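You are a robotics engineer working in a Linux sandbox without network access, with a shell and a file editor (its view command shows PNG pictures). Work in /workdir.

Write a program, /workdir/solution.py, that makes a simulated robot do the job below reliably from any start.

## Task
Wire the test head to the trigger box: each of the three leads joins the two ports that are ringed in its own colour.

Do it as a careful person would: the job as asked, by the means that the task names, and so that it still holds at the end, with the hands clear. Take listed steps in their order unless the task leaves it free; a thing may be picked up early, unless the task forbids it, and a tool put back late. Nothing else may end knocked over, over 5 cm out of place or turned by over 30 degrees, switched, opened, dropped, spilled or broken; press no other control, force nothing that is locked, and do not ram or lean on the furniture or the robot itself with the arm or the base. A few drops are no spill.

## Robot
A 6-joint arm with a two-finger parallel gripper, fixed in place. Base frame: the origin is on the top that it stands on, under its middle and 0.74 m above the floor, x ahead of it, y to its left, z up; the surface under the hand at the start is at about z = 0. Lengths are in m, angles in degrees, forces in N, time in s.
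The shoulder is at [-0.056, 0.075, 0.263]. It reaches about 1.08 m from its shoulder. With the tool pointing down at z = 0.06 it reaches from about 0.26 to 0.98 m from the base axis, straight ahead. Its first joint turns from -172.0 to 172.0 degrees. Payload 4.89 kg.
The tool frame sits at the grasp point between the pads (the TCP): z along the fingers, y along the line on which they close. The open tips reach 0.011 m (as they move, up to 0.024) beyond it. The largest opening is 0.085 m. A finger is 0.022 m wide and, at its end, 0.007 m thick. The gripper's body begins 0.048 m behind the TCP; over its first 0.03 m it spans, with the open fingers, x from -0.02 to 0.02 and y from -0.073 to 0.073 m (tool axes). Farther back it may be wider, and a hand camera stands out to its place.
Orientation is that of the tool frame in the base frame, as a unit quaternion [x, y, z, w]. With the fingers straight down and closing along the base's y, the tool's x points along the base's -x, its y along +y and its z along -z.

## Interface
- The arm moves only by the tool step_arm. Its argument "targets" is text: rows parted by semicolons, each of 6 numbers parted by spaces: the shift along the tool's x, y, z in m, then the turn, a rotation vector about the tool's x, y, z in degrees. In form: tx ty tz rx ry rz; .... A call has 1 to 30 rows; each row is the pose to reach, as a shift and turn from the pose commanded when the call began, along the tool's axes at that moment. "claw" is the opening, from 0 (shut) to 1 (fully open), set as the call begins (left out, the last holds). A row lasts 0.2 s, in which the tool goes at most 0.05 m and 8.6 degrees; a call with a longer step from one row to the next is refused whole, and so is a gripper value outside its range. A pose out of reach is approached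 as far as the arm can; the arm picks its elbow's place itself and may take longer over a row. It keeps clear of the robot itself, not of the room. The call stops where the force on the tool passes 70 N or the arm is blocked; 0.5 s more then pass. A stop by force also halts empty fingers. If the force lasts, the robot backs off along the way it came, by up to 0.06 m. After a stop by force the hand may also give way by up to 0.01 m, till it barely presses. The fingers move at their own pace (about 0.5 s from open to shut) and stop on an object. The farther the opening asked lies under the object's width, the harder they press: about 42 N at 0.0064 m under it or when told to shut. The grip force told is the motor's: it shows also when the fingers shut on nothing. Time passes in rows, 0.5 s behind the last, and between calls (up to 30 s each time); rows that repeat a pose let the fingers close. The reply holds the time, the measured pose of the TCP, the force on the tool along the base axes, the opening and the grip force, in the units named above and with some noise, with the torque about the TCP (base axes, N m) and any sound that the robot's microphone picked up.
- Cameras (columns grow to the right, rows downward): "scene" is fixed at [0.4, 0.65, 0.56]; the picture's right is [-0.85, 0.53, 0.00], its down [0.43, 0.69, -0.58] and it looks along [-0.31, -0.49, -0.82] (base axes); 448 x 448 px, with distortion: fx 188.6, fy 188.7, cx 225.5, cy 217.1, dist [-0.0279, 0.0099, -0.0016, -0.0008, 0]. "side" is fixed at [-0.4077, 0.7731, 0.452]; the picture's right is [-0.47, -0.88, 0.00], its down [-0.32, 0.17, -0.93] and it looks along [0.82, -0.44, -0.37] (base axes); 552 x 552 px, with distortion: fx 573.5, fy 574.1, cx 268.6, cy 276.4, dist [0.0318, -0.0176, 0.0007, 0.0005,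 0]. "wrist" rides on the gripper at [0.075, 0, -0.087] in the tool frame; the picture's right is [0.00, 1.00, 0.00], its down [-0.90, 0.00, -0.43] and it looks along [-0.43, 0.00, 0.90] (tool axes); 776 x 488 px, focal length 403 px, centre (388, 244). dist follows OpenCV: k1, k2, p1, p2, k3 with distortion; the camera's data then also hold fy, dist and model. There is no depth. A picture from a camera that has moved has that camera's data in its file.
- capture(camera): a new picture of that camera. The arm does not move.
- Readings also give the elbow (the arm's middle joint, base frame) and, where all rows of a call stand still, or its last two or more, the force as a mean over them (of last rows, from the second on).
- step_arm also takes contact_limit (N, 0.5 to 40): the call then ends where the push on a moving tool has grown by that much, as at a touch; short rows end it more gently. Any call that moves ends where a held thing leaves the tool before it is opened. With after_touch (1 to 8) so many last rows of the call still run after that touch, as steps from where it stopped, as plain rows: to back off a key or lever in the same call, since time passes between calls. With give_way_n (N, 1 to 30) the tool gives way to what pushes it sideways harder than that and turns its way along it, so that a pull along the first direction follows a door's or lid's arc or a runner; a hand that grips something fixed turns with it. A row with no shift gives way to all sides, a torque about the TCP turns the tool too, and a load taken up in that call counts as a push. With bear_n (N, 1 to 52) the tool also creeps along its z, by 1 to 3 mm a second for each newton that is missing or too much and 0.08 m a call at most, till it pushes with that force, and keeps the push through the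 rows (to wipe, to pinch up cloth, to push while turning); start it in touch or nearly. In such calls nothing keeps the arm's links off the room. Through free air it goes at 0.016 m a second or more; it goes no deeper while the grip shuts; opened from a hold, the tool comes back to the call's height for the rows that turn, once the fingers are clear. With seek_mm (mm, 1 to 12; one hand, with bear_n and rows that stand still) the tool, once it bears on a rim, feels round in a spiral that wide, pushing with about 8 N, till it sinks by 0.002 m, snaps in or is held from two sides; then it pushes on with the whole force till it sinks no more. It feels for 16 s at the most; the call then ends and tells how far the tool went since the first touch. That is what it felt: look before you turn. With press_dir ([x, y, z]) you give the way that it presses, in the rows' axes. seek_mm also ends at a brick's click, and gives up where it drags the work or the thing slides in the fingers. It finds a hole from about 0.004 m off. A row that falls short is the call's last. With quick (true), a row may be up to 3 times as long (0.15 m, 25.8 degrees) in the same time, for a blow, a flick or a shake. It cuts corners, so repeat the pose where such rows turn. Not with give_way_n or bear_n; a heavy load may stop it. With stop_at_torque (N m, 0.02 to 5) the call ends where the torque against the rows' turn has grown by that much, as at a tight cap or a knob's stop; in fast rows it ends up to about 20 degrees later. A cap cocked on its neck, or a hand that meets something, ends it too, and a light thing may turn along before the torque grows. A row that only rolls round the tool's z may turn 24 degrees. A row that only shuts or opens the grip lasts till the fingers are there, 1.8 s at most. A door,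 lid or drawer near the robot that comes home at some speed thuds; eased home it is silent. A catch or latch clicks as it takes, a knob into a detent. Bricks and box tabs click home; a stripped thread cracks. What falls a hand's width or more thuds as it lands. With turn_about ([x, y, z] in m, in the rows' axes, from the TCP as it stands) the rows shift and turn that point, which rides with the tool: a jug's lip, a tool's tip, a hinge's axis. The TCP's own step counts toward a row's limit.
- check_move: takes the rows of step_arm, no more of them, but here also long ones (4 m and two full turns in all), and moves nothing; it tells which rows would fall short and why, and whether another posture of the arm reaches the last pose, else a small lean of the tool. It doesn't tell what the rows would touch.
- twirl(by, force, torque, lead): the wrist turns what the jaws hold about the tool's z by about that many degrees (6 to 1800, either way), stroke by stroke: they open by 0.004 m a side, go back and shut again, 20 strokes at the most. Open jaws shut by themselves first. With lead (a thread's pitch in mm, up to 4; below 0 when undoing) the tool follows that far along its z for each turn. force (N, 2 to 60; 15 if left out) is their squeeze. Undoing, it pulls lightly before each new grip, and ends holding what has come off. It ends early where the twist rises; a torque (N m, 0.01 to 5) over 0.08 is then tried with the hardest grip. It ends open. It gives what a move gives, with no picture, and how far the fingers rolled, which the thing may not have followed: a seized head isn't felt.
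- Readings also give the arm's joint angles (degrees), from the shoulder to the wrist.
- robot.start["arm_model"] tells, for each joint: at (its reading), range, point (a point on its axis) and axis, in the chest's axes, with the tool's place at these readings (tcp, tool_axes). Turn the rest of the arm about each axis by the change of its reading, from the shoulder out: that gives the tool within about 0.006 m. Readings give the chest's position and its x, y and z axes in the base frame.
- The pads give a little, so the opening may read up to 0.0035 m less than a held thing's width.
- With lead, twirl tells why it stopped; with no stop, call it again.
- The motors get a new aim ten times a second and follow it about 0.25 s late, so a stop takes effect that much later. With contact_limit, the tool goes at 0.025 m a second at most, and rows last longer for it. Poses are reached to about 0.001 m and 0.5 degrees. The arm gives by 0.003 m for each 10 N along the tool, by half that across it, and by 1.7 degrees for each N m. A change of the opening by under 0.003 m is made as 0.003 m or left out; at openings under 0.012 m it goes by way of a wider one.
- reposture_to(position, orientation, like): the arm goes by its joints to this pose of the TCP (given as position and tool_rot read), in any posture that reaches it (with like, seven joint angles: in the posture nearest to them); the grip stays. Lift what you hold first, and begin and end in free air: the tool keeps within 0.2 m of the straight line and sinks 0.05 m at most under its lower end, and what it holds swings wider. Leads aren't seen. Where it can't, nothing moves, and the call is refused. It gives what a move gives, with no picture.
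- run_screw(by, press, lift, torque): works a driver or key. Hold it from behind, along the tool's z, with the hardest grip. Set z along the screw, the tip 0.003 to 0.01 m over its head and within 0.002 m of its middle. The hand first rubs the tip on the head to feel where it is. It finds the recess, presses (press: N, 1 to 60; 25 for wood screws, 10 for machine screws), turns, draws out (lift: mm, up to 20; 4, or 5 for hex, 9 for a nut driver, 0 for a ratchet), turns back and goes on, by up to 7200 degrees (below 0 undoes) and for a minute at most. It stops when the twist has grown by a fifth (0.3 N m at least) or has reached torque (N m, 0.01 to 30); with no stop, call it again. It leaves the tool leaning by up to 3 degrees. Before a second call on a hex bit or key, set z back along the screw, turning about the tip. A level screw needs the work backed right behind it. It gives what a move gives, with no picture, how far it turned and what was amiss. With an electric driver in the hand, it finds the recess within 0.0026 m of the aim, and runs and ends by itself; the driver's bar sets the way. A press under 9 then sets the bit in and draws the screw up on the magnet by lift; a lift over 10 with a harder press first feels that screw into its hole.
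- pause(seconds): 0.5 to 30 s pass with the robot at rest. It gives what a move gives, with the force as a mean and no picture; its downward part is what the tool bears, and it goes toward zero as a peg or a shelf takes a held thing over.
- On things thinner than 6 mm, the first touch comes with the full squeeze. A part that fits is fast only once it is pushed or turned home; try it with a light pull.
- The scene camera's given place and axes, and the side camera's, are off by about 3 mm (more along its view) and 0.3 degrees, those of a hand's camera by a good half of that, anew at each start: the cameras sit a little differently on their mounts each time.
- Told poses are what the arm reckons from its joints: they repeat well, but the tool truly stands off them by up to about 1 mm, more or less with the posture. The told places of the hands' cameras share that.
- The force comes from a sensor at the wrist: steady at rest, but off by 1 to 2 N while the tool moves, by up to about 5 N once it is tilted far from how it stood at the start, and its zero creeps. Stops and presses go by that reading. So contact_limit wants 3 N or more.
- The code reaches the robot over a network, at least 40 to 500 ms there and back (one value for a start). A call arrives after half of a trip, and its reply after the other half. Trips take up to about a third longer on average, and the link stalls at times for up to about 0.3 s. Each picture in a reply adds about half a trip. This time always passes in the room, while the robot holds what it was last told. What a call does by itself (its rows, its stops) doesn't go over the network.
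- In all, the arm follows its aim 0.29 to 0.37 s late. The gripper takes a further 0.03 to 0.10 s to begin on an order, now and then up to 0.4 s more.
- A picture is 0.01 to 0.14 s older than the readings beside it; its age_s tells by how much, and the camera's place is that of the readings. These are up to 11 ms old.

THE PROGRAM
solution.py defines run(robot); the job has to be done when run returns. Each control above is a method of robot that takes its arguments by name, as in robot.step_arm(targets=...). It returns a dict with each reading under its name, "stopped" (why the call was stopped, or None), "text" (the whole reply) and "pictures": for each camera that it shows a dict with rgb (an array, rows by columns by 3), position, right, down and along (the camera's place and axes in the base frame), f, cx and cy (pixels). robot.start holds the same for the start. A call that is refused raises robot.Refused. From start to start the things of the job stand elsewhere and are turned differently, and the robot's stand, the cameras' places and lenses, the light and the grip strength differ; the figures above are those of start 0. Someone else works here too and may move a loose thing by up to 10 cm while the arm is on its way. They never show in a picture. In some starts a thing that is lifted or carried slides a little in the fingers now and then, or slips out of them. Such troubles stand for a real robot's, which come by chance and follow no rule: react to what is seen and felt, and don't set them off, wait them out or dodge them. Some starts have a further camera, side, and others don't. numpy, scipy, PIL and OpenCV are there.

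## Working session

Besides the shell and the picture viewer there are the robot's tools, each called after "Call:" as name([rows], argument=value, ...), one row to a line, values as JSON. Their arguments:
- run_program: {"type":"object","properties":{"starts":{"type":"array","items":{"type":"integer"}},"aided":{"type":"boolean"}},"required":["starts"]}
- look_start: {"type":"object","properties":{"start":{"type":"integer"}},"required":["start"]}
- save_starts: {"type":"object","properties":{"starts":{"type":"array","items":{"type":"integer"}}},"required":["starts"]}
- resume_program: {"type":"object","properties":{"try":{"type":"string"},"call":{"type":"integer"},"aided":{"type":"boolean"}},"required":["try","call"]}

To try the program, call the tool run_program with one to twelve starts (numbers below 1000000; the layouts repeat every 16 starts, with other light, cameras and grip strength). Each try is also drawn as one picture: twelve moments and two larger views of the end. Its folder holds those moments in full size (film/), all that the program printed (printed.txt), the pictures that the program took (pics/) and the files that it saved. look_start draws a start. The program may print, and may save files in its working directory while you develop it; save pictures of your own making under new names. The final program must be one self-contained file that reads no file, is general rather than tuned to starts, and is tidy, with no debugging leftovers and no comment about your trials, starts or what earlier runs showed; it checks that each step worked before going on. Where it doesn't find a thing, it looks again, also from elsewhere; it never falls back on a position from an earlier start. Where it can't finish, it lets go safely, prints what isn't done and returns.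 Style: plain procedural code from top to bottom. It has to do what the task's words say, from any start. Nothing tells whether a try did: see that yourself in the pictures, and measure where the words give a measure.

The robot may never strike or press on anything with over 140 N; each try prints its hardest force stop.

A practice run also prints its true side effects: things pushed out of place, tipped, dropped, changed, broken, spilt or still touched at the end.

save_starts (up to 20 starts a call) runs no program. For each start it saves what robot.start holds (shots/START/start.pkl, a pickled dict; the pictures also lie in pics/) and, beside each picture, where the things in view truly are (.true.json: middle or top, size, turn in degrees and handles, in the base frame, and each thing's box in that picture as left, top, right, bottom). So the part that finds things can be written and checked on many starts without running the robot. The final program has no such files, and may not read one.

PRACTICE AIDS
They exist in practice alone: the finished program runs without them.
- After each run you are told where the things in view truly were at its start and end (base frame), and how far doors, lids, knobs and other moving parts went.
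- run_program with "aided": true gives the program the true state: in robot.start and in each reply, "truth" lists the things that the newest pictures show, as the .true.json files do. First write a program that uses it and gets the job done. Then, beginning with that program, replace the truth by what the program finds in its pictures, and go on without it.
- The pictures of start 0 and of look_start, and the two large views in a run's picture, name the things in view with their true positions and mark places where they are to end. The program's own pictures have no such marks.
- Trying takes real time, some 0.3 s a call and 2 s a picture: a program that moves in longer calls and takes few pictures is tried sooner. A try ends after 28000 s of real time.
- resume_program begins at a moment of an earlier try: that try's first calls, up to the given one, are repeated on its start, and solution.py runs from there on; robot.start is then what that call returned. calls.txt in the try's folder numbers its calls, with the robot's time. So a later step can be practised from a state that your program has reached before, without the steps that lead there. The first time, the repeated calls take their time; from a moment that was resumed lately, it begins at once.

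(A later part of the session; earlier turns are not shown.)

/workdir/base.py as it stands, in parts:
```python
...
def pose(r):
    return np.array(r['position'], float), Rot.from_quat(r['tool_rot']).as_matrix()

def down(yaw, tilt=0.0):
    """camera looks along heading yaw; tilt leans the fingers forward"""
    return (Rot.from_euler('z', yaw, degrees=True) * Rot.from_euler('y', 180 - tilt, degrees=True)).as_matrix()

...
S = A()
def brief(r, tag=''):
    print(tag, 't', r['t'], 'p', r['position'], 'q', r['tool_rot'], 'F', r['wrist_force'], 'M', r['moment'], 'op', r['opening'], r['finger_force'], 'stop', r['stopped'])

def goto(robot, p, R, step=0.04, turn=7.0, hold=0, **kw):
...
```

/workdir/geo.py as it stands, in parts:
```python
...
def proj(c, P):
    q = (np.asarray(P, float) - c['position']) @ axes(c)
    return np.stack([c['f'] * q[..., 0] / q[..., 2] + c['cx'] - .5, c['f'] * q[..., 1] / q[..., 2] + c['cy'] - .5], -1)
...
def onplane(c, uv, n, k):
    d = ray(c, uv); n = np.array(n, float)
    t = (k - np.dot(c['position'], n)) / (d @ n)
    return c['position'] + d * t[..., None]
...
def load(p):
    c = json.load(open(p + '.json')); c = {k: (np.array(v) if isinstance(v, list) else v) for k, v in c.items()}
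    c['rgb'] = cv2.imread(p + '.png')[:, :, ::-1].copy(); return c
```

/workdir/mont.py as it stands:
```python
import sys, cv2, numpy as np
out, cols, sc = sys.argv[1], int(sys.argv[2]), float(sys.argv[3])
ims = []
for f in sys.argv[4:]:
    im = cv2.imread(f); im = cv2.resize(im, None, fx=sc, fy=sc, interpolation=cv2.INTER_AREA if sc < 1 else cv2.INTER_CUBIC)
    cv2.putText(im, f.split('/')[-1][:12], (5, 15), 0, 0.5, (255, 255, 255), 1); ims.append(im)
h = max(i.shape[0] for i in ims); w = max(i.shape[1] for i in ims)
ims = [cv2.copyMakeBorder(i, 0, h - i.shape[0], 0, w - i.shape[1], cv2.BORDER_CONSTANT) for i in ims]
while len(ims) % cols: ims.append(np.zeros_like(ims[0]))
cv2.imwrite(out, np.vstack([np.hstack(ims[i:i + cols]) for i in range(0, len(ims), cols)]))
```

```bash
cd /workdir; cat >> geo.py <<'EOF'
def rect(c, o, ex, ey, w, h, res=0.0001):
    a, b = np.meshgrid(np.arange(-w/2, w/2, res), np.arange(-h/2, h/2, res))
    P = np.array(o) + a[..., None] * np.array(ex) + b[..., None] * np.array(ey)
    uv = proj(c, P).astype(np.float32)
    return cv2.remap(c['rgb'], uv[..., 0], uv[..., 1], cv2.INTER_CUBIC)
def grid(im, n=50):
    im = im.copy(); h, w = im.shape[:2]
    for i in range((w // 2) % n, w, n): im[::4, i] = 255
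    for i in range((h // 2) % n, h, n): im[i, ::4] = 255
    return im
EOF
python3 -c "
from geo import *
np.set_printoptions(precision=4,suppress=True,linewidth=200)
for s in range(16,32):
    d=pickle.load(open(f'shots/{s}/start.pkl','rb')); print(s,list(d['pictures']),d['position'],d['pictures']['scene']['position'],d['pictures']['scene']['rgb'].shape,d['pictures']['scene'].get('model'),d['pictures']['wrist']['f'])
P='runs/002_start0/pics/'
c0,c2,c4,c13,c15,c22,c27=[load(P+f'{i:03d}_wrist') for i in (0,2,4,13,15,22,27)]
def hd(y): y=np.radians(y+90); return np.array([np.cos(y),np.sin(y),0]),np.array([np.sin(y),-np.cos(y),0])
a=[grid(rect(c,(x,y,z),*hd(yaw),0.07,0.03)) for c,x,y,z,yaw in ((c4,.288,.418,.014,-103),(c27,.302,.702,.013,-86),(c13,.243,.656,.013,-74),(c13,.302,.702,.0075,-86))]
b=[grid(rect(c,(.398,y,.052),(0,-1,0),(0,0,-1),0.035,0.035)) for c,y in ((c15,.5363),(c15,.6167),(c15,.6986),(c4,.3712))]
cv2.imwrite('v/a.png',np.vstack([np.hstack(a[:2])[:,:1400],np.hstack(a[2:])[:,:1400],np.hstack(b)[:,:1400]])[:,:,::-1])
"

```

```text
16 ['scene', 'wrist', 'side'] [0.1393, 0.5151, 0.3119] [ 0.4    -0.5     0.7201] (448, 448, 3) radial 403.0
17 ['scene', 'wrist', 'side'] [0.4577, -0.3842, 0.3428] [0.22 0.5  0.56] (448, 448, 3) radial 403.0
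18 ['scene', 'wrist', 'side'] [-0.0699, 0.4782, 0.3701] [ 0.22   -0.5     0.5601] (448, 448, 3) radial 403.0
19 ['scene', 'wrist', 'side'] [0.167, 0.5712, 0.287] [0.4  0.65 0.72] (448, 448, 3) radial 403.0
20 ['scene', 'wrist', 'side'] [0.4684, 0.0699, 0.3337] [0.22 0.5  0.72] (448, 448, 3) radial 403.0
21 ['scene', 'wrist', 'side'] [0.4311, 0.1969, 0.2768] [ 0.22   -0.5     0.5601] (448, 448, 3) radial 403.0
22 ['scene', 'wrist', 'side'] [0.4667, -0.1116, 0.3373] [0.4  0.65 0.56] (448, 448, 3) radial 403.0
23 ['scene', 'wrist', 'side'] [0.4918, 0.2693, 0.2911] [0.22   0.65   0.7201] (448, 448, 3) radial 403.0
24 ['scene', 'wrist', 'side'] [0.2087, -0.4401, 0.3379] [0.4    0.65   0.7201] (448, 448, 3) radial 403.0
25 ['scene', 'wrist', 'side'] [0.4679, 0.4235, 0.3208] [0.05 0.5  0.72] (448, 448, 3) radial 403.0
26 ['scene', 'wrist', 'side'] [0.2255, 0.452, 0.3608] [0.05   0.65   0.7201] (448, 448, 3) radial 403.0
27 ['scene', 'wrist', 'side'] [0.2245, 0.5636, 0.3535] [0.4  0.65 0.56] (448, 448, 3) radial 403.0
28 ['scene', 'wrist', 'side'] [0.4828, -0.3445, 0.3259] [0.4  0.5  0.56] (448, 448, 3) radial 403.0
29 ['scene', 'wrist', 'side'] [0.0278, 0.5945, 0.3149] [ 0.4  -0.5   0.72] (448, 448, 3) radial 403.0
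30 ['scene', 'wrist', 'side'] [0.3916, -0.3828, 0.3061] [0.22 0.5  0.56] (448, 448, 3) radial 403.0
31 ['scene', 'wrist', 'side'] [0.3706, 0.3513, 0.3251] [ 0.22 -0.5   0.72] (448, 448, 3) radial 403.0
```

View /workdir/v/a.png

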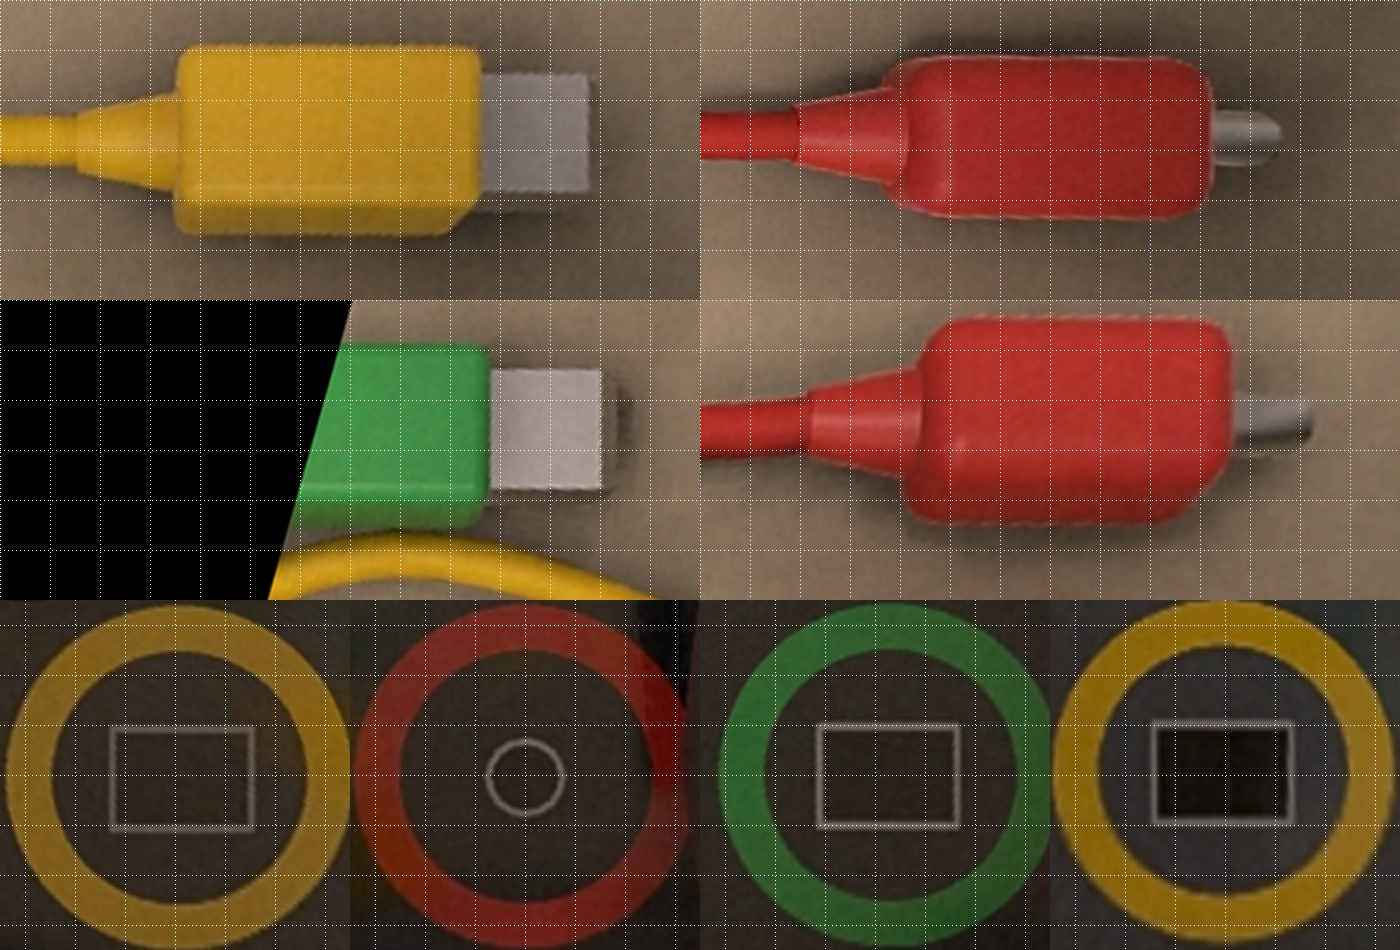

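```bash
cd /workdir; cat base.py > solution.py; cat >> solution.py <<'EOF'

def run(robot):
    S.cmd = pose(robot.start)
    log = []
    def shot(tag):
        r = robot.capture(camera='wrist')
        log.append((tag, S.r, r))
        c = r['pictures']['wrist']; p, R = pose(S.r)
        print(tag, 'cam in tool', np.round(R.T @ (c['position'] - p), 4), [(t['name'], t['centre'], t['yaw'], t['tilt']) for t in r['truth'] if 'plug' in t['name'] and np.linalg.norm(t['centre'] - p) < 0.06] if isinstance(r['truth'], list) else r['truth'])
    for (x, y, yaw, nose), port in (((0.288, 0.418, -13, .012), (0.398, 0.3712, 0.052)), ((0.302, 0.702, 4, .009), (0.398, 0.6167, 0.052))):
        h = np.array([np.cos(np.radians(yaw)), np.sin(np.radians(yaw)), 0])
        g = np.array([x, y, 0]) + h * ((0.041 + nose) / 2 - nose - 0.018)
        brief(goto(robot, g + [0, 0, 0.08], down(yaw), claw=0.42))
        brief(goto(robot, g + [0, 0, 0.0255], down(yaw), step=0.02, hold=1), 'down')
        shot('down')
        brief(goto(robot, g + [0, 0, 0.0255], down(yaw), claw=0, hold=3), 'shut')
        shot('shut')
        brief(goto(robot, g + [0, 0, 0.07], down(yaw), step=0.02), 'up')
        t = np.array(port) + [-0.018 - nose, 0, 0.018]
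        brief(goto(robot, t - [0.03, 0, 0], down(0), step=0.02), 'pre')
        shot('pre')
        brief(goto(robot, t - [0.008, 0, 0], down(0), step=0.02), 'pre')
        shot('pre2')
        for k in range(-2, 16, 2):
            r = goto(robot, t + [k * 0.001, 0, 0], down(0), hold=2); brief(r, f'in {k}')
            if 'sound' in r['text'] or 'click' in r['text']: print(r['text'])
            if abs(r['wrist_force'][0]) > 32: break
        shot('in')
        p, R = pose(r)
        brief(goto(robot, p, down(0), hold=2), 'relax')
        brief(goto(robot, p, down(0), claw=0.4, hold=2), 'open')
        shot('open')
        brief(goto(robot, p + [-0.01, 0, 0.06], down(0), step=0.02), 'away')
        shot('away')
    pickle.dump(log, open('shots.pkl', 'wb'))
EOF
```

```text
(no output)
```

Call:
run_program(starts=[0], aided=true)

```text
start 0: the program ran to its end; ended at 53 s after 50 calls; force stops 0; side effects: none; picture: runs/004_start0/film.png
truly, at the start (base frame, m): red lead middle [0.172, 0.489, 0.003]; red plug middle [0.302, 0.702, 0.008], turned -86.0 degrees; red plug middle [0.328, 0.293, 0.008], turned -89.0 degrees; green lead middle [0.168, 0.471, 0.006]; green plug middle [0.243, 0.656, 0.008], turned -74.0 degrees; green plug middle [0.323, 0.35, 0.008], turned -75.0 degrees; yellow lead middle [0.224, 0.544, 0.003]; yellow plug middle [0.338, 0.634, 0.008], turned -103.0 degrees; yellow plug middle [0.288, 0.418, 0.008], turned -103.0 degrees; lens plate middle [0.228, 0.155, 0.009], turned -90.0 degrees; cracked filter middle [0.153, 0.155, 0.009], turned -90.0 degrees
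truly, at the end (base frame, m): red lead middle [0.201, 0.473, 0.01]; red plug middle [0.383, 0.615, 0.05], turned -90.0 degrees; red plug middle [0.328, 0.293, 0.008], turned -89.0 degrees; green lead middle [0.173, 0.47, 0.005]; green plug middle [0.262, 0.653, 0.008], turned -71.0 degrees; green plug middle [0.323, 0.35, 0.008], turned -75.0 degrees; yellow lead middle [0.277, 0.481, 0.018]; yellow plug middle [0.338, 0.626, 0.008], turned -69.0 degrees; yellow plug middle [0.38, 0.37, 0.049], turned -90.0 degrees
[0.302, 0.702, 0.008], -85.0, 90)]
up t 33.9 p [0.3002, 0.7017, 0.0699] q [-0.035, 0.999, 0.002, 0.0] F [0.0, 0.2, -0.8] M [-0.04, 0.01, -0.01] op 0.0159 42.2 stop None
pre t 35.6 p [0.3415, 0.6166, 0.07] q [-0.002, 1.0, -0.001, 0.002] F [0.0, 0.7, -0.5] M [-0.09, 0.02, -0.01] op 0.0159 41.9 stop None
pre cam in tool [ 0.0748  0.001  -0.0878] [('red plug', [0.343, 0.617, 0.052], -89.0, 91)]
pre t 36.8 p [0.3632, 0.6163, 0.07] q [0.003, 1.0, 0.001, -0.002] F [-0.1, 0.1, -0.5] M [-0.02, -0.02, -0.01] op 0.0159 41.7 stop None
pre2 cam in tool [ 0.0748  0.0008 -0.0878] [('red plug', [0.365, 0.617, 0.052], -90.0, 90)]
in -2 t 38.2 p [0.3693, 0.6162, 0.0699] q [0.003, 1.0, 0.001, -0.001] F [-0.4, 0.1, -0.7] M [-0.03, -0.04, -0.02] op 0.0159 42.1 stop None
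in 0 t 39.5 p [0.371, 0.6168, 0.0698] q [0.003, 1.0, 0.001, -0.001] F [-0.3, 0.3, -0.1] M [-0.04, -0.03, -0.01] op 0.0159 41.7 stop None
in 2 t 40.9 p [0.3725, 0.6161, 0.0693] q [0.003, 1.0, 0.0, -0.003] F [-2.7, -0.6, -0.9] M [-0.04, 0.03, -0.04] op 0.0159 41.8 stop None
in 4 t 42.2 p [0.3736, 0.6152, 0.0682] q [0.003, 1.0, -0.002, -0.005] F [-5.1, -3.5, -2.6] M [-0.12, 0.12, -0.11] op 0.0159 42.2 stop None
in 6 t 43.5 p [0.3744, 0.6151, 0.0683] q [0.003, 1.0, -0.002, -0.005] F [-6.8, -3.3, -2.2] M [-0.13, 0.14, -0.1] op 0.0159 41.1 stop None
in 8 t 44.8 p [0.3759, 0.6151, 0.0683] q [0.004, 1.0, -0.003, -0.007] F [-9.2, -4.1, -1.4] M [-0.17, 0.19, -0.13] op 0.0159 41.9 stop None
in 10 t 46.1 p [0.3768, 0.615, 0.0682] q [0.003, 1.0, -0.003, -0.008] F [-13.3, -2.9, -1.1] M [-0.18, 0.2, -0.1] op 0.0159 42.0 stop None
in 12 t 47.4 p [0.3805, 0.6151, 0.0682] q [0.004, 1.0, -0.003, -0.006] F [-8.6, -3.9, -2.2] M [-0.13, 0.13, -0.1] op 0.0159 41.8 stop None
in 14 t 48.7 p [0.3812, 0.6151, 0.0682] q [0.003, 1.0, -0.003, -0.007] F [-11.5, -5.5, -1.4] M [-0.13, 0.13, -0.1] op 0.0159 42.4 stop None
in cam in tool [ 0.0748  0.0006 -0.0879] [('red plug', [0.383, 0.615, 0.05], -90.0, 90)]
relax t 50.1 p [0.381, 0.6149, 0.068] q [0.003, 1.0, 0.001, -0.002] F [-0.9, -0.5, -0.6] M [-0.02, -0.01, -0.01] op 0.0159 41.9 stop None
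open t 51.6 p [0.381, 0.6149, 0.0679] q [0.003, 1.0, 0.001, -0.002] F [0.0, 0.3, -0.2] M [-0.05, -0.01, -0.01] op 0.0336 0.1 stop None
open cam in tool [ 0.0748  0.0008 -0.088 ] [('red plug', [0.383, 0.615, 0.05], -90.0, 90)]
away t 53.3 p [0.3716, 0.6147, 0.1283] q [0.003, 1.0, 0.001, -0.002] F [0.4, 0.3, -0.6] M [-0.04, 0.05, -0.01] op 0.0336 0.1 stop None
away cam in tool [ 0.0751  0.0008 -0.0879] []
```

```bash
cd /workdir; d=$(ls -d runs/* | tail -1); echo $d; cut -c1-260 $d/printed.txt; ls $d/pics | grep png | tr '\n' ' '
```

```text
runs/004_start0
 t 2.1 p [0.2846, 0.419, 0.0799] q [0.113, 0.994, -0.001, -0.004] F [0.0, 0.1, 0.4] M [-0.01, 0.0, -0.01] op 0.0357 0.1 stop None
down t 3.6 p [0.2846, 0.4184, 0.0255] q [0.112, 0.994, -0.001, -0.003] F [-0.1, 0.0, 0.5] M [-0.01, -0.02, 0.01] op 0.0357 0.0 stop None
down cam in tool [ 0.075   0.0006 -0.0879] [('yellow plug', [0.288, 0.418, 0.008], -103.0, 90)]
shut t 5.7 p [0.2846, 0.4184, 0.0255] q [0.112, 0.994, -0.001, -0.003] F [0.0, 0.1, 0.5] M [-0.01, 0.0, 0.01] op 0.0159 41.6 stop None
shut cam in tool [ 0.075   0.0007 -0.0879] [('yellow plug', [0.287, 0.418, 0.008], -103.0, 90)]
up t 7.1 p [0.2845, 0.4184, 0.0706] q [0.112, 0.994, -0.001, -0.002] F [0.3, 0.0, -0.8] M [0.0, 0.04, -0.02] op 0.0159 41.4 stop None
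pre t 8.6 p [0.338, 0.3712, 0.0699] q [0.003, 1.0, 0.0, 0.0] F [-0.1, 0.3, -0.5] M [-0.05, -0.01, -0.01] op 0.0159 42.2 stop None
pre cam in tool [ 0.0749  0.0008 -0.0881] [('yellow plug', [0.341, 0.371, 0.052], -90.0, 90)]
pre t 9.8 p [0.3599, 0.3708, 0.0696] q [0.003, 1.0, -0.001, -0.001] F [-0.3, 0.1, -0.7] M [-0.02, -0.05, -0.01] op 0.0159 41.5 stop None
pre2 cam in tool [ 0.0751  0.0009 -0.088 ] [('yellow plug', [0.363, 0.371, 0.052], -90.0, 90)]
in -2 t 11.3 p [0.3656, 0.371, 0.0695] q [0.003, 1.0, -0.001, 0.0] F [-0.3, 0.2, -0.4] M [-0.03, -0.05, 0.01] op 0.0159 41.6 stop None
in 0 t 12.6 p [0.368, 0.3708, 0.0695] q [0.003, 1.0, -0.001, 0.0] F [-0.3, 0.2, -0.2] M [-0.04, -0.04, -0.01] op 0.0159 41.9 stop None
in 2 t 13.9 p [0.3698, 0.3704, 0.0699] q [0.003, 1.0, -0.001, -0.001] F [-1.7, 0.8, -0.9] M [-0.07, 0.04, 0.01] op 0.0159 41.5 stop None
in 4 t 15.2 p [0.3708, 0.3704, 0.0686] q [0.003, 1.0, -0.001, -0.004] F [-3.8, 0.6, -5.1] M [-0.02, 0.14, 0.01] op 0.0159 41.6 stop None
in 6 t 16.5 p [0.3718, 0.3702, 0.0685] q [0.003, 1.0, -0.002, -0.005] F [-4.7, -1.0, -4.7] M [-0.07, 0.17, -0.03] op 0.0159 41.8 stop None
in 8 t 17.8 p [0.3746, 0.3702, 0.0683] q [0.003, 1.0, -0.002, -0.004] F [-3.7, -1.3, -4.8] M [-0.09, 0.15, -0.05] op 0.0159 42.1 stop None
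in 10 t 19.1 p [0.3756, 0.3703, 0.0684] q [0.003, 1.0, -0.002, -0.006] F [-6.8, -0.3, -4.1] M [-0.06, 0.18, -0.03] op 0.0159 42.4 stop None
in 12 t 20.4 p [0.3765, 0.3701, 0.0684] q [0.003, 1.0, -0.002, -0.007] F [-10.1, -1.4, -3.2] M [-0.06, 0.18, -0.05] op 0.0159 42.4 stop None
in 14 t 21.7 p [0.3769, 0.3705, 0.0684] q [0.003, 1.0, -0.002, -0.008] F [-13.7, -2.5, -2.4] M [-0.09, 0.22, -0.06] op 0.0159 41.8 stop None
in cam in tool [ 0.0746  0.0007 -0.0882] [('yellow plug', [0.38, 0.37, 0.051], -90.0, 89)]
relax t 23.1 p [0.3767, 0.3703, 0.068] q [0.003, 1.0, -0.001, -0.001] F [-1.3, -0.2, -1.8] M [-0.03, 0.05, 0.01] op 0.0159 42.3 stop None
open t 24.6 p [0.3767, 0.3703, 0.068] q [-0.002, 1.0, -0.001, -0.001] F [-0.1, 0.1, -0.2] M [-0.02, -0.01, 0.0] op 0.0336 0.0 stop None
open cam in tool [ 0.0746  0.0005 -0.0881] [('yellow plug', [0.38, 0.37, 0.049], -90.0, 91)]
away t 26.3 p [0.3669, 0.3704, 0.1289] q [-0.002, 1.0, 0.0, -0.001] F [0.3, 0.1, -0.9] M [-0.02, 0.03, -0.01] op 0.0336 0.0 stop None
away cam in tool [ 0.0748  0.0011 -0.0875] []
 t 29.1 p [0.2997, 0.7018, 0.0799] q [-0.035, 0.999, 0.001, 0.0] F [0.3, -0.2, -0.1] M [0.03, 0.04, -0.01] op 0.0369 0.1 stop None
down t 30.6 p [0.3, 0.7019, 0.0257] q [-0.035, 0.999, 0.002, 0.0] F [0.3, 0.2, -0.1] M [-0.04, 0.04, 0.0] op 0.0369 0.1 stop None
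down cam in tool [ 0.0745  0.0006 -0.0878] [('red plug', [0.302, 0.702, 0.008], -86.0, 90)]
shut t 32.4 p [0.3, 0.702, 0.0258] q [-0.035, 0.999, 0.002, 0.0] F [0.3, 0.2, 0.0] M [-0.04, 0.03, 0.01] op 0.0159 42.0 stop None
shut cam in tool [ 0.0745  0.0005 -0.0878] [('red plug', [0.302, 0.702, 0.008], -85.0, 90)]
up t 33.9 p [0.3002, 0.7017, 0.0699] q [-0.035, 0.999, 0.002, 0.0] F [0.0, 0.2, -0.8] M [-0.04, 0.01, -0.01] op 0.0159 42.2 stop None
pre t 35.6 p [0.3415, 0.6166, 0.07] q [-0.002, 1.0, -0.001, 0.002] F [0.0, 0.7, -0.5] M [-0.09, 0.02, -0.01] op 0.0159 41.9 stop None
pre cam in tool [ 0.0748  0.001  -0.0878] [('red plug', [0.343, 0.617, 0.052], -89.0, 91)]
pre t 36.8 p [0.3632, 0.6163, 0.07] q [0.003, 1.0, 0.001, -0.002] F [-0.1, 0.1, -0.5] M [-0.02, -0.02, -0.01] op 0.0159 41.7 stop None
pre2 cam in tool [ 0.0748  0.0008 -0.0878] [('red plug', [0.365, 0.617, 0.052], -90.0, 90)]
in -2 t 38.2 p [0.3693, 0.6162, 0.0699] q [0.003, 1.0, 0.001, -0.001] F [-0.4, 0.1, -0.7] M [-0.03, -0.04, -0.02] op 0.0159 42.1 stop None
in 0 t 39.5 p [0.371, 0.6168, 0.0698] q [0.003, 1.0, 0.001, -0.001] F [-0.3, 0.3, -0.1] M [-0.04, -0.03, -0.01] op 0.0159 41.7 stop None
in 2 t 40.9 p [0.3725, 0.6161, 0.0693] q [0.003, 1.0, 0.0, -0.003] F [-2.7, -0.6, -0.9] M [-0.04, 0.03, -0.04] op 0.0159 41.8 stop None
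in 4 t 42.2 p [0.3736, 0.6152, 0.0682] q [0.003, 1.0, -0.002, -0.005] F [-5.1, -3.5, -2.6] M [-0.12, 0.12, -0.11] op 0.0159 42.2 stop None
in 6 t 43.5 p [0.3744, 0.6151, 0.0683] q [0.003, 1.0, -0.002, -0.005] F [-6.8, -3.3, -2.2] M [-0.13, 0.14, -0.1] op 0.0159 41.1 stop None
in 8 t 44.8 p [0.3759, 0.6151, 0.0683] q [0.004, 1.0, -0.003, -0.007] F [-9.2, -4.1, -1.4] M [-0.17, 0.19, -0.13] op 0.0159 41.9 stop None
in 10 t 46.1 p [0.3768, 0.615, 0.0682] q [0.003, 1.0, -0.003, -0.008] F [-13.3, -2.9, -1.1] M [-0.18, 0.2, -0.1] op 0.0159 42.0 stop None
in 12 t 47.4 p [0.3805, 0.6151, 0.0682] q [0.004, 1.0, -0.003, -0.006] F [-8.6, -3.9, -2.2] M [-0.13, 0.13, -0.1] op 0.0159 41.8 stop None
in 14 t 48.7 p [0.3812, 0.6151, 0.0682] q [0.003, 1.0, -0.003, -0.007] F [-11.5, -5.5, -1.4] M [-0.13, 0.13, -0.1] op 0.0159 42.4 stop None
in cam in tool [ 0.0748  0.0006 -0.0879] [('red plug', [0.383, 0.615, 0.05], -90.0, 90)]
relax t 50.1 p [0.381, 0.6149, 0.068] q [0.003, 1.0, 0.001, -0.002] F [-0.9, -0.5, -0.6] M [-0.02, -0.01, -0.01] op 0.0159 41.9 stop None
open t 51.6 p [0.381, 0.6149, 0.0679] q [0.003, 1.0, 0.001, -0.002] F [0.0, 0.3, -0.2] M [-0.05, -0.01, -0.01] op 0.0336 0.1 stop None
open cam in tool [ 0.0748  0.0008 -0.088 ] [('red plug', [0.383, 0.615, 0.05], -90.0, 90)]
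away t 53.3 p [0.3716, 0.6147, 0.1283] q [0.003, 1.0, 0.001, -0.002] F [0.4, 0.3, -0.6] M [-0.04, 0.05, -0.01] op 0.0336 0.1 stop None
away cam in tool [ 0.0751  0.0008 -0.0879] []
000_scene.png 000_side.png 000_wrist.png 003_wrist.png 006_wrist.png 009_wrist.png 011_wrist.png 024_wrist.png 027_wrist.png 029_wrist.png 033_wrist.png 035_wrist.png 039_wrist.png 041_wrist.png 053_wrist.png 057_wrist.png 059_wrist.png 
```

```bash
cd /workdir/runs/004_start0/pics; python3 ../../../mont.py /workdir/v/a.png 2 1 006_wrist.png 009_wrist.png 011_wrist.png 027_wrist.png 041_wrist.png 057_wrist.png; ls ../film
```

```text
00_0s.png
01_6s.png
02_11s.png
03_16s.png
04_22s.png
05_29s.png
06_29s.png
07_36s.png
08_41s.png
09_46s.png
10_52s.png
11_53s.png
```

View /workdir/v/a.png

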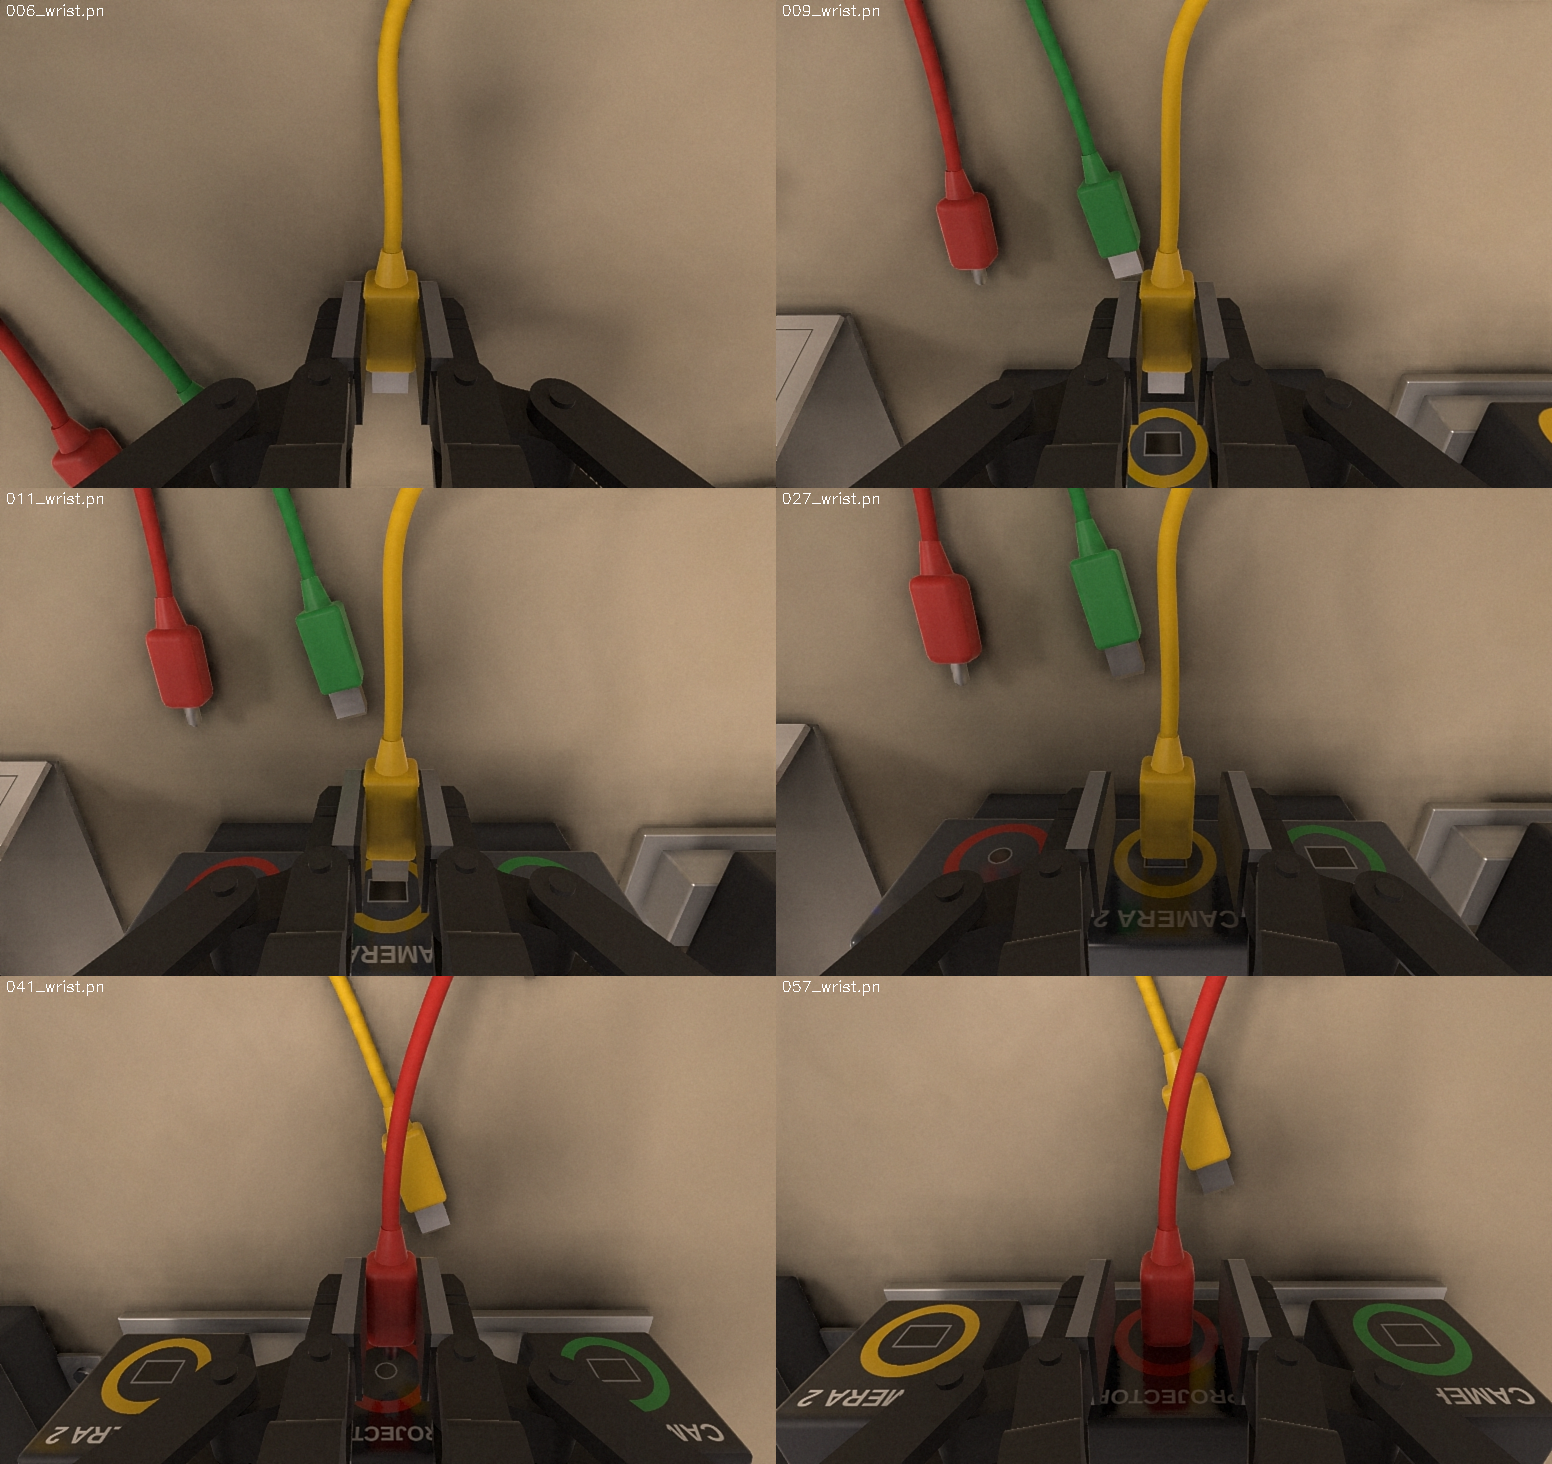

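View /workdir/runs/004_start0/film.png

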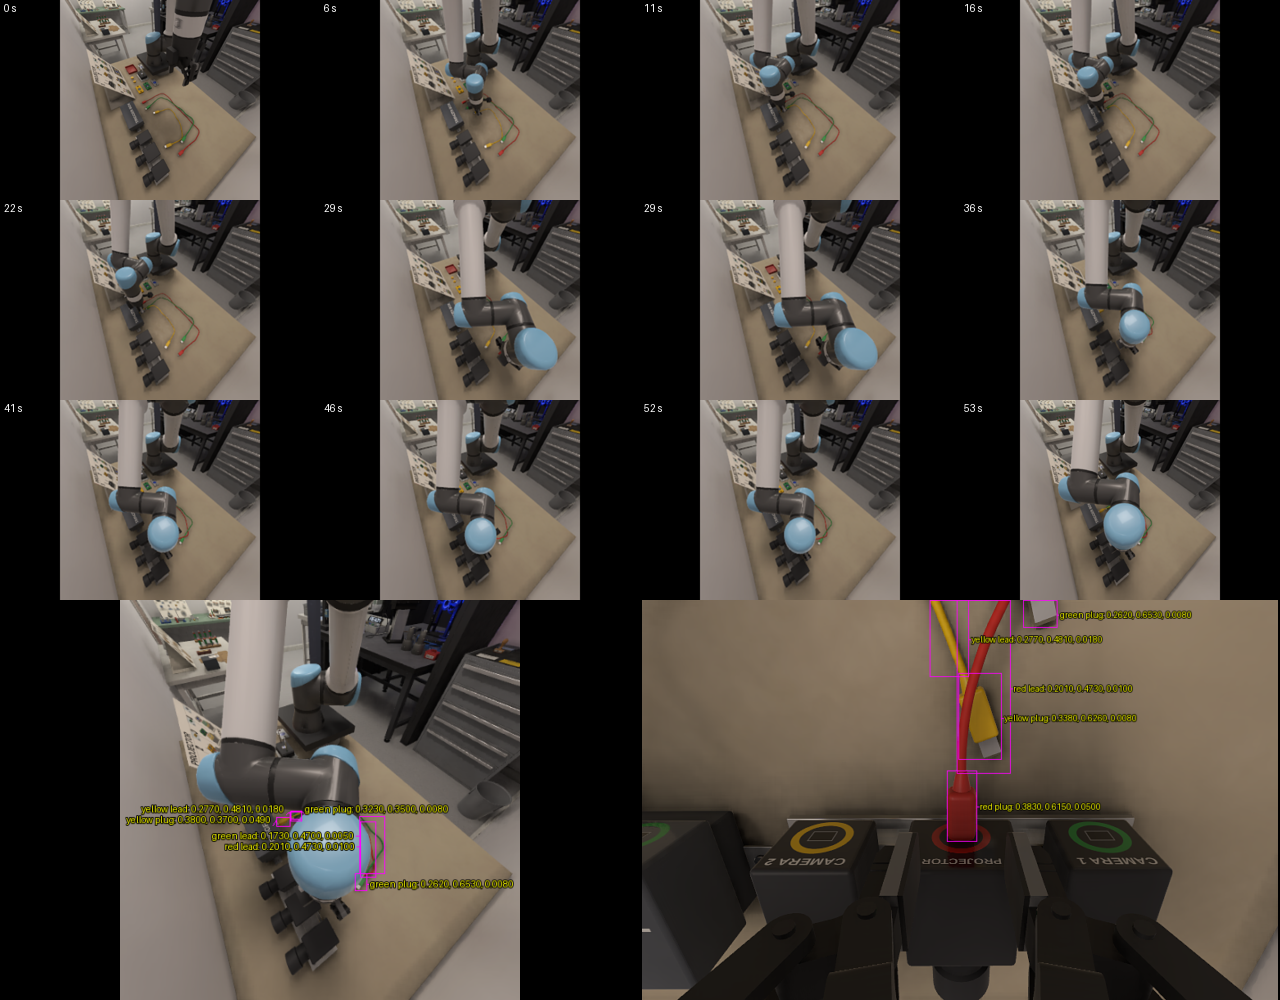

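```bash
cd /workdir; sed -n 1,12p runs/004_start0/calls.txt; cat base.py > solution.py; cat >> solution.py <<'EOF'

def run(robot):
    S.cmd = pose(robot.start)
    R = down(0)
    t = np.array([0.398, 0.3702, 0.05]) + [-0.030, 0, 0.018]
    def show(r, tag):
        print(tag, np.round((np.array(r['position']) - t) * 1000, 1), r['wrist_force'], r['moment'], r['opening'], r['stopped'], [k for k in r if k not in ('stopped', 'text', 't', 'position', 'tool_rot', 'wrist_force', 'moment', 'opening', 'finger_force', 'joint angles', 'elbow', "joints allow a turn about the tool's z of", 'chest position', 'chest axes', 'truth', 'pictures')])
    def shot():
        r = robot.capture(camera='wrist')
        print([(t['name'], t['centre'], t['yaw'], t['tilt']) for t in r['truth'] if 'yellow plug' in t['name']])
    for k in list(range(0, 26, 2)) + list(range(22, -4, -2)):
        r = goto(robot, t + [k * 0.001, 0, 0], R, hold=1); show(r, k)
        if k == 24: shot()
    shot()
    for off in ([0, 0.0035, 0], [0, 0, -0.0035], [0, 0, 0]):
        show(goto(robot, t + [-0.004, 0, 0] + off, R, hold=1), 'pre')
        r = robot.step_arm(targets='0 0 0 0 0 0; 0 0 0 0 0 0', bear_n=28, seek_mm=5, press_dir=[-1, 0, 0]); print(r['text'].split('chest axes')[-1], r['t']); show(r, 'seek')
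        shot()
        S.cmd = pose(r)
        r = goto(robot, np.array(r['position']), R, hold=1); show(r, 'zero')
        S.cmd = pose(r)
        if any(off):
            r = goto(robot, np.array(r['position']) - [0.02, 0, 0], R, step=0.004); show(r, 'out')
    robot.capture(camera='side')
EOF
```

```text
1 2.1 s step_arm
2 3.6 s step_arm
3 3.7 s capture
4 5.7 s step_arm
5 5.7 s capture
6 7.1 s step_arm
7 8.6 s step_arm
8 8.7 s capture
9 9.8 s step_arm
10 9.9 s capture
11 11.3 s step_arm
12 12.6 s step_arm
```

Call:
resume_program(try="004_start0", call=9, aided=true)

```text
start 0: the program ran to its end; ended at 67 s after 43 calls; force stops 0; side effects: yellow lead b is still touched; picture: runs/005_start0/film.png
truly, at the start (base frame, m): red lead middle [0.172, 0.489, 0.003]; red plug middle [0.302, 0.702, 0.008], turned -86.0 degrees; red plug middle [0.328, 0.293, 0.008], turned -89.0 degrees; green lead middle [0.168, 0.471, 0.006]; green plug middle [0.243, 0.656, 0.008], turned -74.0 degrees; green plug middle [0.323, 0.35, 0.008], turned -75.0 degrees; yellow lead middle [0.224, 0.544, 0.003]; yellow plug middle [0.338, 0.634, 0.008], turned -103.0 degrees; yellow plug middle [0.288, 0.418, 0.008], turned -103.0 degrees; lens plate middle [0.228, 0.155, 0.009], turned -90.0 degrees; cracked filter middle [0.153, 0.155, 0.009], turned -90.0 degrees
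truly, at the end (base frame, m): red lead middle [0.172, 0.489, 0.003]; red plug middle [0.302, 0.702, 0.008], turned -86.0 degrees; red plug middle [0.328, 0.293, 0.008], turned -89.0 degrees; green lead middle [0.168, 0.471, 0.006]; green plug middle [0.243, 0.656, 0.008], turned -74.0 degrees; green plug middle [0.323, 0.35, 0.008], turned -75.0 degrees; yellow lead middle [0.279, 0.478, 0.018]; yellow plug middle [0.339, 0.626, 0.008], turned -67.0 degrees; yellow plug middle [0.384, 0.37, 0.05], turned -90.0 degrees; grating plate middle [0.303, 0.155, 0.009], turned -90.0 degrees; lens plate middle [0.228, 0.155, 0.009], turned -90.0 degrees; cracked filter middle [0.153, 0.155, 0.009], turned -90.0 degrees; rod thumb nut middle [0.303, 0.045, 0.008], turned 90.0 degrees; projector leaflet middle [0.467, 0.015, 0.133], turned -90.0 degrees; rod thumb nut middle [0.303, -0.015, 0.008], turned 90.0 degrees
] [0.4, 0.0, -0.5] [0.0, 0.05, 0.0] 0.0159 None []
-2 [-1.3 -0.2 -0.5] [0.4, 0.3, -0.5] [-0.03, 0.06, -0.01] 0.0159 None []
[('yellow plug', [0.338, 0.626, 0.008], -68.0, 90), ('yellow plug', [0.37, 0.37, 0.05], -90.0, 91)]
pre [-3.9  3.9 -0.3] [0.1, -0.1, -0.5] [0.01, -0.01, -0.02] 0.0159 None []
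: [[1.0, -0.0001, 0.0], [0.0001, 1.0, 0.0], [0.0, 0.0, 1.0]]
heard: snap
stopped in row 2: it sank and bears again, or is held from two sides; the commanded pose is now the measured one 47.7
seek [14.5 -0.2  0.7] [-2.5, -0.1, 0.1] [-0.01, -0.11, -0.02] 0.0159 stopped in row 2: it sank and bears again, or is held from two sides; the commanded pose is now the measured one ['mean force', 'the tool went since the first touch', 'heard', 'stopped in row 2']
[('yellow plug', [0.338, 0.626, 0.008], -68.0, 90), ('yellow plug', [0.384, 0.37, 0.051], -90.0, 88)]
zero [13.7 -0.6 -0.4] [-3.5, 0.0, -2.5] [-0.08, 0.17, -0.03] 0.0159 None []
out [-5.4 -0.2  0.3] [0.8, 0.2, -0.3] [-0.04, 0.12, 0.0] 0.0159 None ['heard']
pre [-2.9  0.4 -3.1] [0.2, 0.1, -0.2] [-0.02, 0.02, -0.01] 0.0159 None []
: [[1.0, -0.0001, 0.0], [0.0001, 1.0, 0.0], [0.0, 0.0, 1.0]]
heard: snap
stopped in row 2: it sank and bears again, or is held from two sides; the commanded pose is now the measured one 57.2
seek [14.7 -0.2  0.4] [-2.6, 0.2, 0.2] [-0.04, -0.03, 0.0] 0.0159 stopped in row 2: it sank and bears again, or is held from two sides; the commanded pose is now the measured one ['mean force', 'the tool went since the first touch', 'heard', 'stopped in row 2']
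[('yellow plug', [0.339, 0.626, 0.008], -68.0, 90), ('yellow plug', [0.385, 0.37, 0.051], -90.0, 88)]
zero [14.  -0.4 -0.7] [-4.0, -0.4, -2.0] [-0.03, 0.2, -0.03] 0.0159 None []
out [-5.2  0.   0.4] [0.6, 0.1, -0.2] [0.0, 0.08, -0.01] 0.0159 None ['heard']
pre [-2.8  0.1  0.9] [0.3, -0.1, -0.6] [0.02, 0.04, -0.01] 0.0159 None []
: [[1.0, -0.0002, 0.0], [0.0002, 1.0, 0.0], [0.0, 0.0, 1.0]]
heard: snap
stopped in row 2: it sank and bears again, or is held from two sides; the commanded pose is now the measured one 65.6
seek [14.6 -0.2  0.4] [-2.2, 0.2, -1.1] [-0.05, -0.03, 0.0] 0.0159 stopped in row 2: it sank and bears again, or is held from two sides; the commanded pose is now the measured one ['mean force', 'the tool went since the first touch', 'heard', 'stopped in row 2']
[('yellow plug', [0.339, 0.626, 0.008], -67.0, 90), ('yellow plug', [0.384, 0.37, 0.051], -90.0, 89)]
zero [13.9 -0.3 -0.3] [-1.6, 2.4, -4.7] [0.05, 0.25, 0.04] 0.0159 None []
```

```bash
cd /workdir; d=$(ls -d runs/* | tail -1); echo $d; cut -c1-330 $d/printed.txt | head -30; ls $d/pics | grep png | tr '\n' ' '
```

```text
runs/005_start0
0 [0.3 0.5 0.2] [-0.3, 0.3, -0.2] [-0.04, -0.04, 0.0] 0.0159 None []
2 [ 2.4  0.1 -0.2] [-1.1, 0.3, -1.0] [-0.09, 0.03, -0.02] 0.0159 None []
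4 [ 3.  -0.3 -0.2] [-4.1, -1.2, 0.5] [-0.13, 0.05, -0.06] 0.0159 None []
6 [ 4.4 -0.1 -0.1] [-5.9, -2.3, 1.0] [-0.07, 0.05, -0.08] 0.0159 None []
8 [ 6.7 -0.1 -0.1] [-5.0, -0.7, 0.3] [-0.03, -0.01, -0.03] 0.0159 None []
10 [ 7.7 -0.2 -0.2] [-8.3, -1.6, 1.8] [-0.08, 0.06, -0.06] 0.0159 None []
12 [ 8.5 -0.3 -0.1] [-11.1, 0.0, 2.0] [-0.05, 0.12, -0.01] 0.0159 None []
14 [ 9.4 -0.4  0. ] [-14.6, -0.6, 3.2] [-0.08, 0.13, -0.04] 0.0159 None []
16 [13.  -0.3 -0.2] [-9.9, -0.8, 1.7] [-0.04, 0.01, -0.04] 0.0159 None ['heard']
18 [13.4 -0.2  0. ] [-13.1, -0.9, 2.8] [-0.04, 0.07, -0.06] 0.0159 None []
20 [13.5 -0.2  0.1] [-19.1, -2.0, 4.3] [-0.07, 0.11, -0.07] 0.0159 None []
22 [13.7 -0.2  0.2] [-26.0, -1.7, 5.9] [-0.08, 0.18, -0.06] 0.0159 None []
24 [13.8 -0.2  0.2] [-30.5, -2.7, 6.7] [-0.09, 0.2, -0.08] 0.0159 None []
[('yellow plug', [0.338, 0.626, 0.008], -68.0, 90), ('yellow plug', [0.385, 0.37, 0.05], -90.0, 89)]
22 [13.7 -0.2  0.2] [-26.5, -1.8, 5.7] [-0.08, 0.16, -0.06] 0.0159 None []
20 [13.6 -0.2  0.1] [-19.3, -1.9, 3.8] [-0.09, 0.14, -0.06] 0.0159 None []
18 [13.6 -0.2  0. ] [-15.0, -0.8, 2.9] [-0.07, 0.08, -0.04] 0.0159 None []
16 [13.5 -0.2 -0.1] [-8.9, -1.4, 1.2] [-0.09, 0.0, -0.05] 0.0159 None []
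14 [13.3 -0.1 -0.2] [-2.7, -2.2, -0.1] [-0.08, -0.01, -0.07] 0.0159 None []
12 [13.3 -0.1 -0.3] [1.3, -1.6, -1.1] [-0.1, -0.05, -0.06] 0.0159 None []
10 [13.1 -0.1 -0.3] [8.3, -1.9, -5.2] [-0.05, -0.1, -0.06] 0.0159 None []
8 [11.   0.  -0.4] [9.6, -1.1, -5.2] [-0.02, 0.02, -0.04] 0.0159 None []
6 [ 9.9 -0.4 -0.4] [9.6, -0.9, -5.5] [-0.07, 0.04, -0.04] 0.0159 None []
4 [ 3.7 -0.4 -0.2] [0.3, -0.5, -2.7] [-0.06, 0.14, -0.03] 0.0159 None ['heard']
2 [2.2 0.2 0. ] [-0.2, -1.3, -2.7] [-0.04, 0.13, -0.04] 0.0159 None []
0 [-0.1  0.2 -0.1] [0.4, 0.0, -0.5] [0.0, 0.05, 0.0] 0.0159 None []
-2 [-1.3 -0.2 -0.5] [0.4, 0.3, -0.5] [-0.03, 0.06, -0.01] 0.0159 None []
[('yellow plug', [0.338, 0.626, 0.008], -68.0, 90), ('yellow plug', [0.37, 0.37, 0.05], -90.0, 91)]
pre [-3.9  3.9 -0.3] [0.1, -0.1, -0.5] [0.01, -0.01, -0.02] 0.0159 None []
: [[1.0, -0.0001, 0.0], [0.0001, 1.0, 0.0], [0.0, 0.0, 1.0]]
028_wrist.png 045_wrist.png 049_wrist.png 055_wrist.png 061_wrist.png 063_side.png 
```

```bash
cd /workdir; python3 -c "
from geo import *
np.set_printoptions(precision=4,suppress=True,linewidth=200)
c=load('runs/005_start0/pics/063_side')
cv2.imwrite('v/a.png',cv2.resize(c['rgb'][130:480,0:400,::-1],None,fx=2.5,fy=2.5,interpolation=cv2.INTER_CUBIC))
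c=load('runs/002_start0/pics/002_wrist')
print('box top front edge',onplane(c,(330,413),(1,0,0),0.398),'bottom',onplane(c,(330,349),(1,0,0),0.398))
c=load('runs/002_start0/pics/015_wrist')
print('head top front edge',onplane(c,(367,440),(1,0,0),0.398),'bottom',onplane(c,(367,281),(1,0,0),0.398),'rail',onplane(c,(367,236),(0,0,1),0.0),onplane(c,(367,246),(0,0,1),0.004))
c=load('runs/002_start0/pics/000_wrist')
print('leaflet corner',onplane(c,(186,280),(0,0,1),0.0))
print(json.load(open('shots/1/pics/000_side.true.json'))['things'][-3:])
"

```

```text
box top front edge [0.398  0.4305 0.0839] bottom [0.398  0.424  0.0331]
head top front edge [0.398  0.6177 0.0843] bottom [0.398  0.6162 0.0318] rail [0.4141 0.6145 0.    ] [0.416  0.6146 0.004 ]
leaflet corner [0.3746 0.2226 0.    ]
[{'name': 'rod thumb nut', 'centre': [0.245, -0.353, 0.008], 'size': [0.025, 0.025, 0.015], 'yaw': 0.0, 'tilt': 0, 'foot_top_z': [0.0, 0.015], 'box': [429, 334, 443, 346]}, {'name': 'cracked filter', 'centre': [0.355, -0.203, 0.009], 'size': [0.084, 0.044, 0.018], 'yaw': 180.0, 'tilt': 0, 'foot_top_z': [0.0, 0.018], 'box': [404, 372, 468, 399]}, {'name': 'rod thumb nut', 'centre': [0.185, -0.353, 0.008], 'size': [0.025, 0.025, 0.015], 'yaw': 0.0, 'tilt': 0, 'foot_top_z': [0.0, 0.015], 'box': [456, 330, 470, 337]}]
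```

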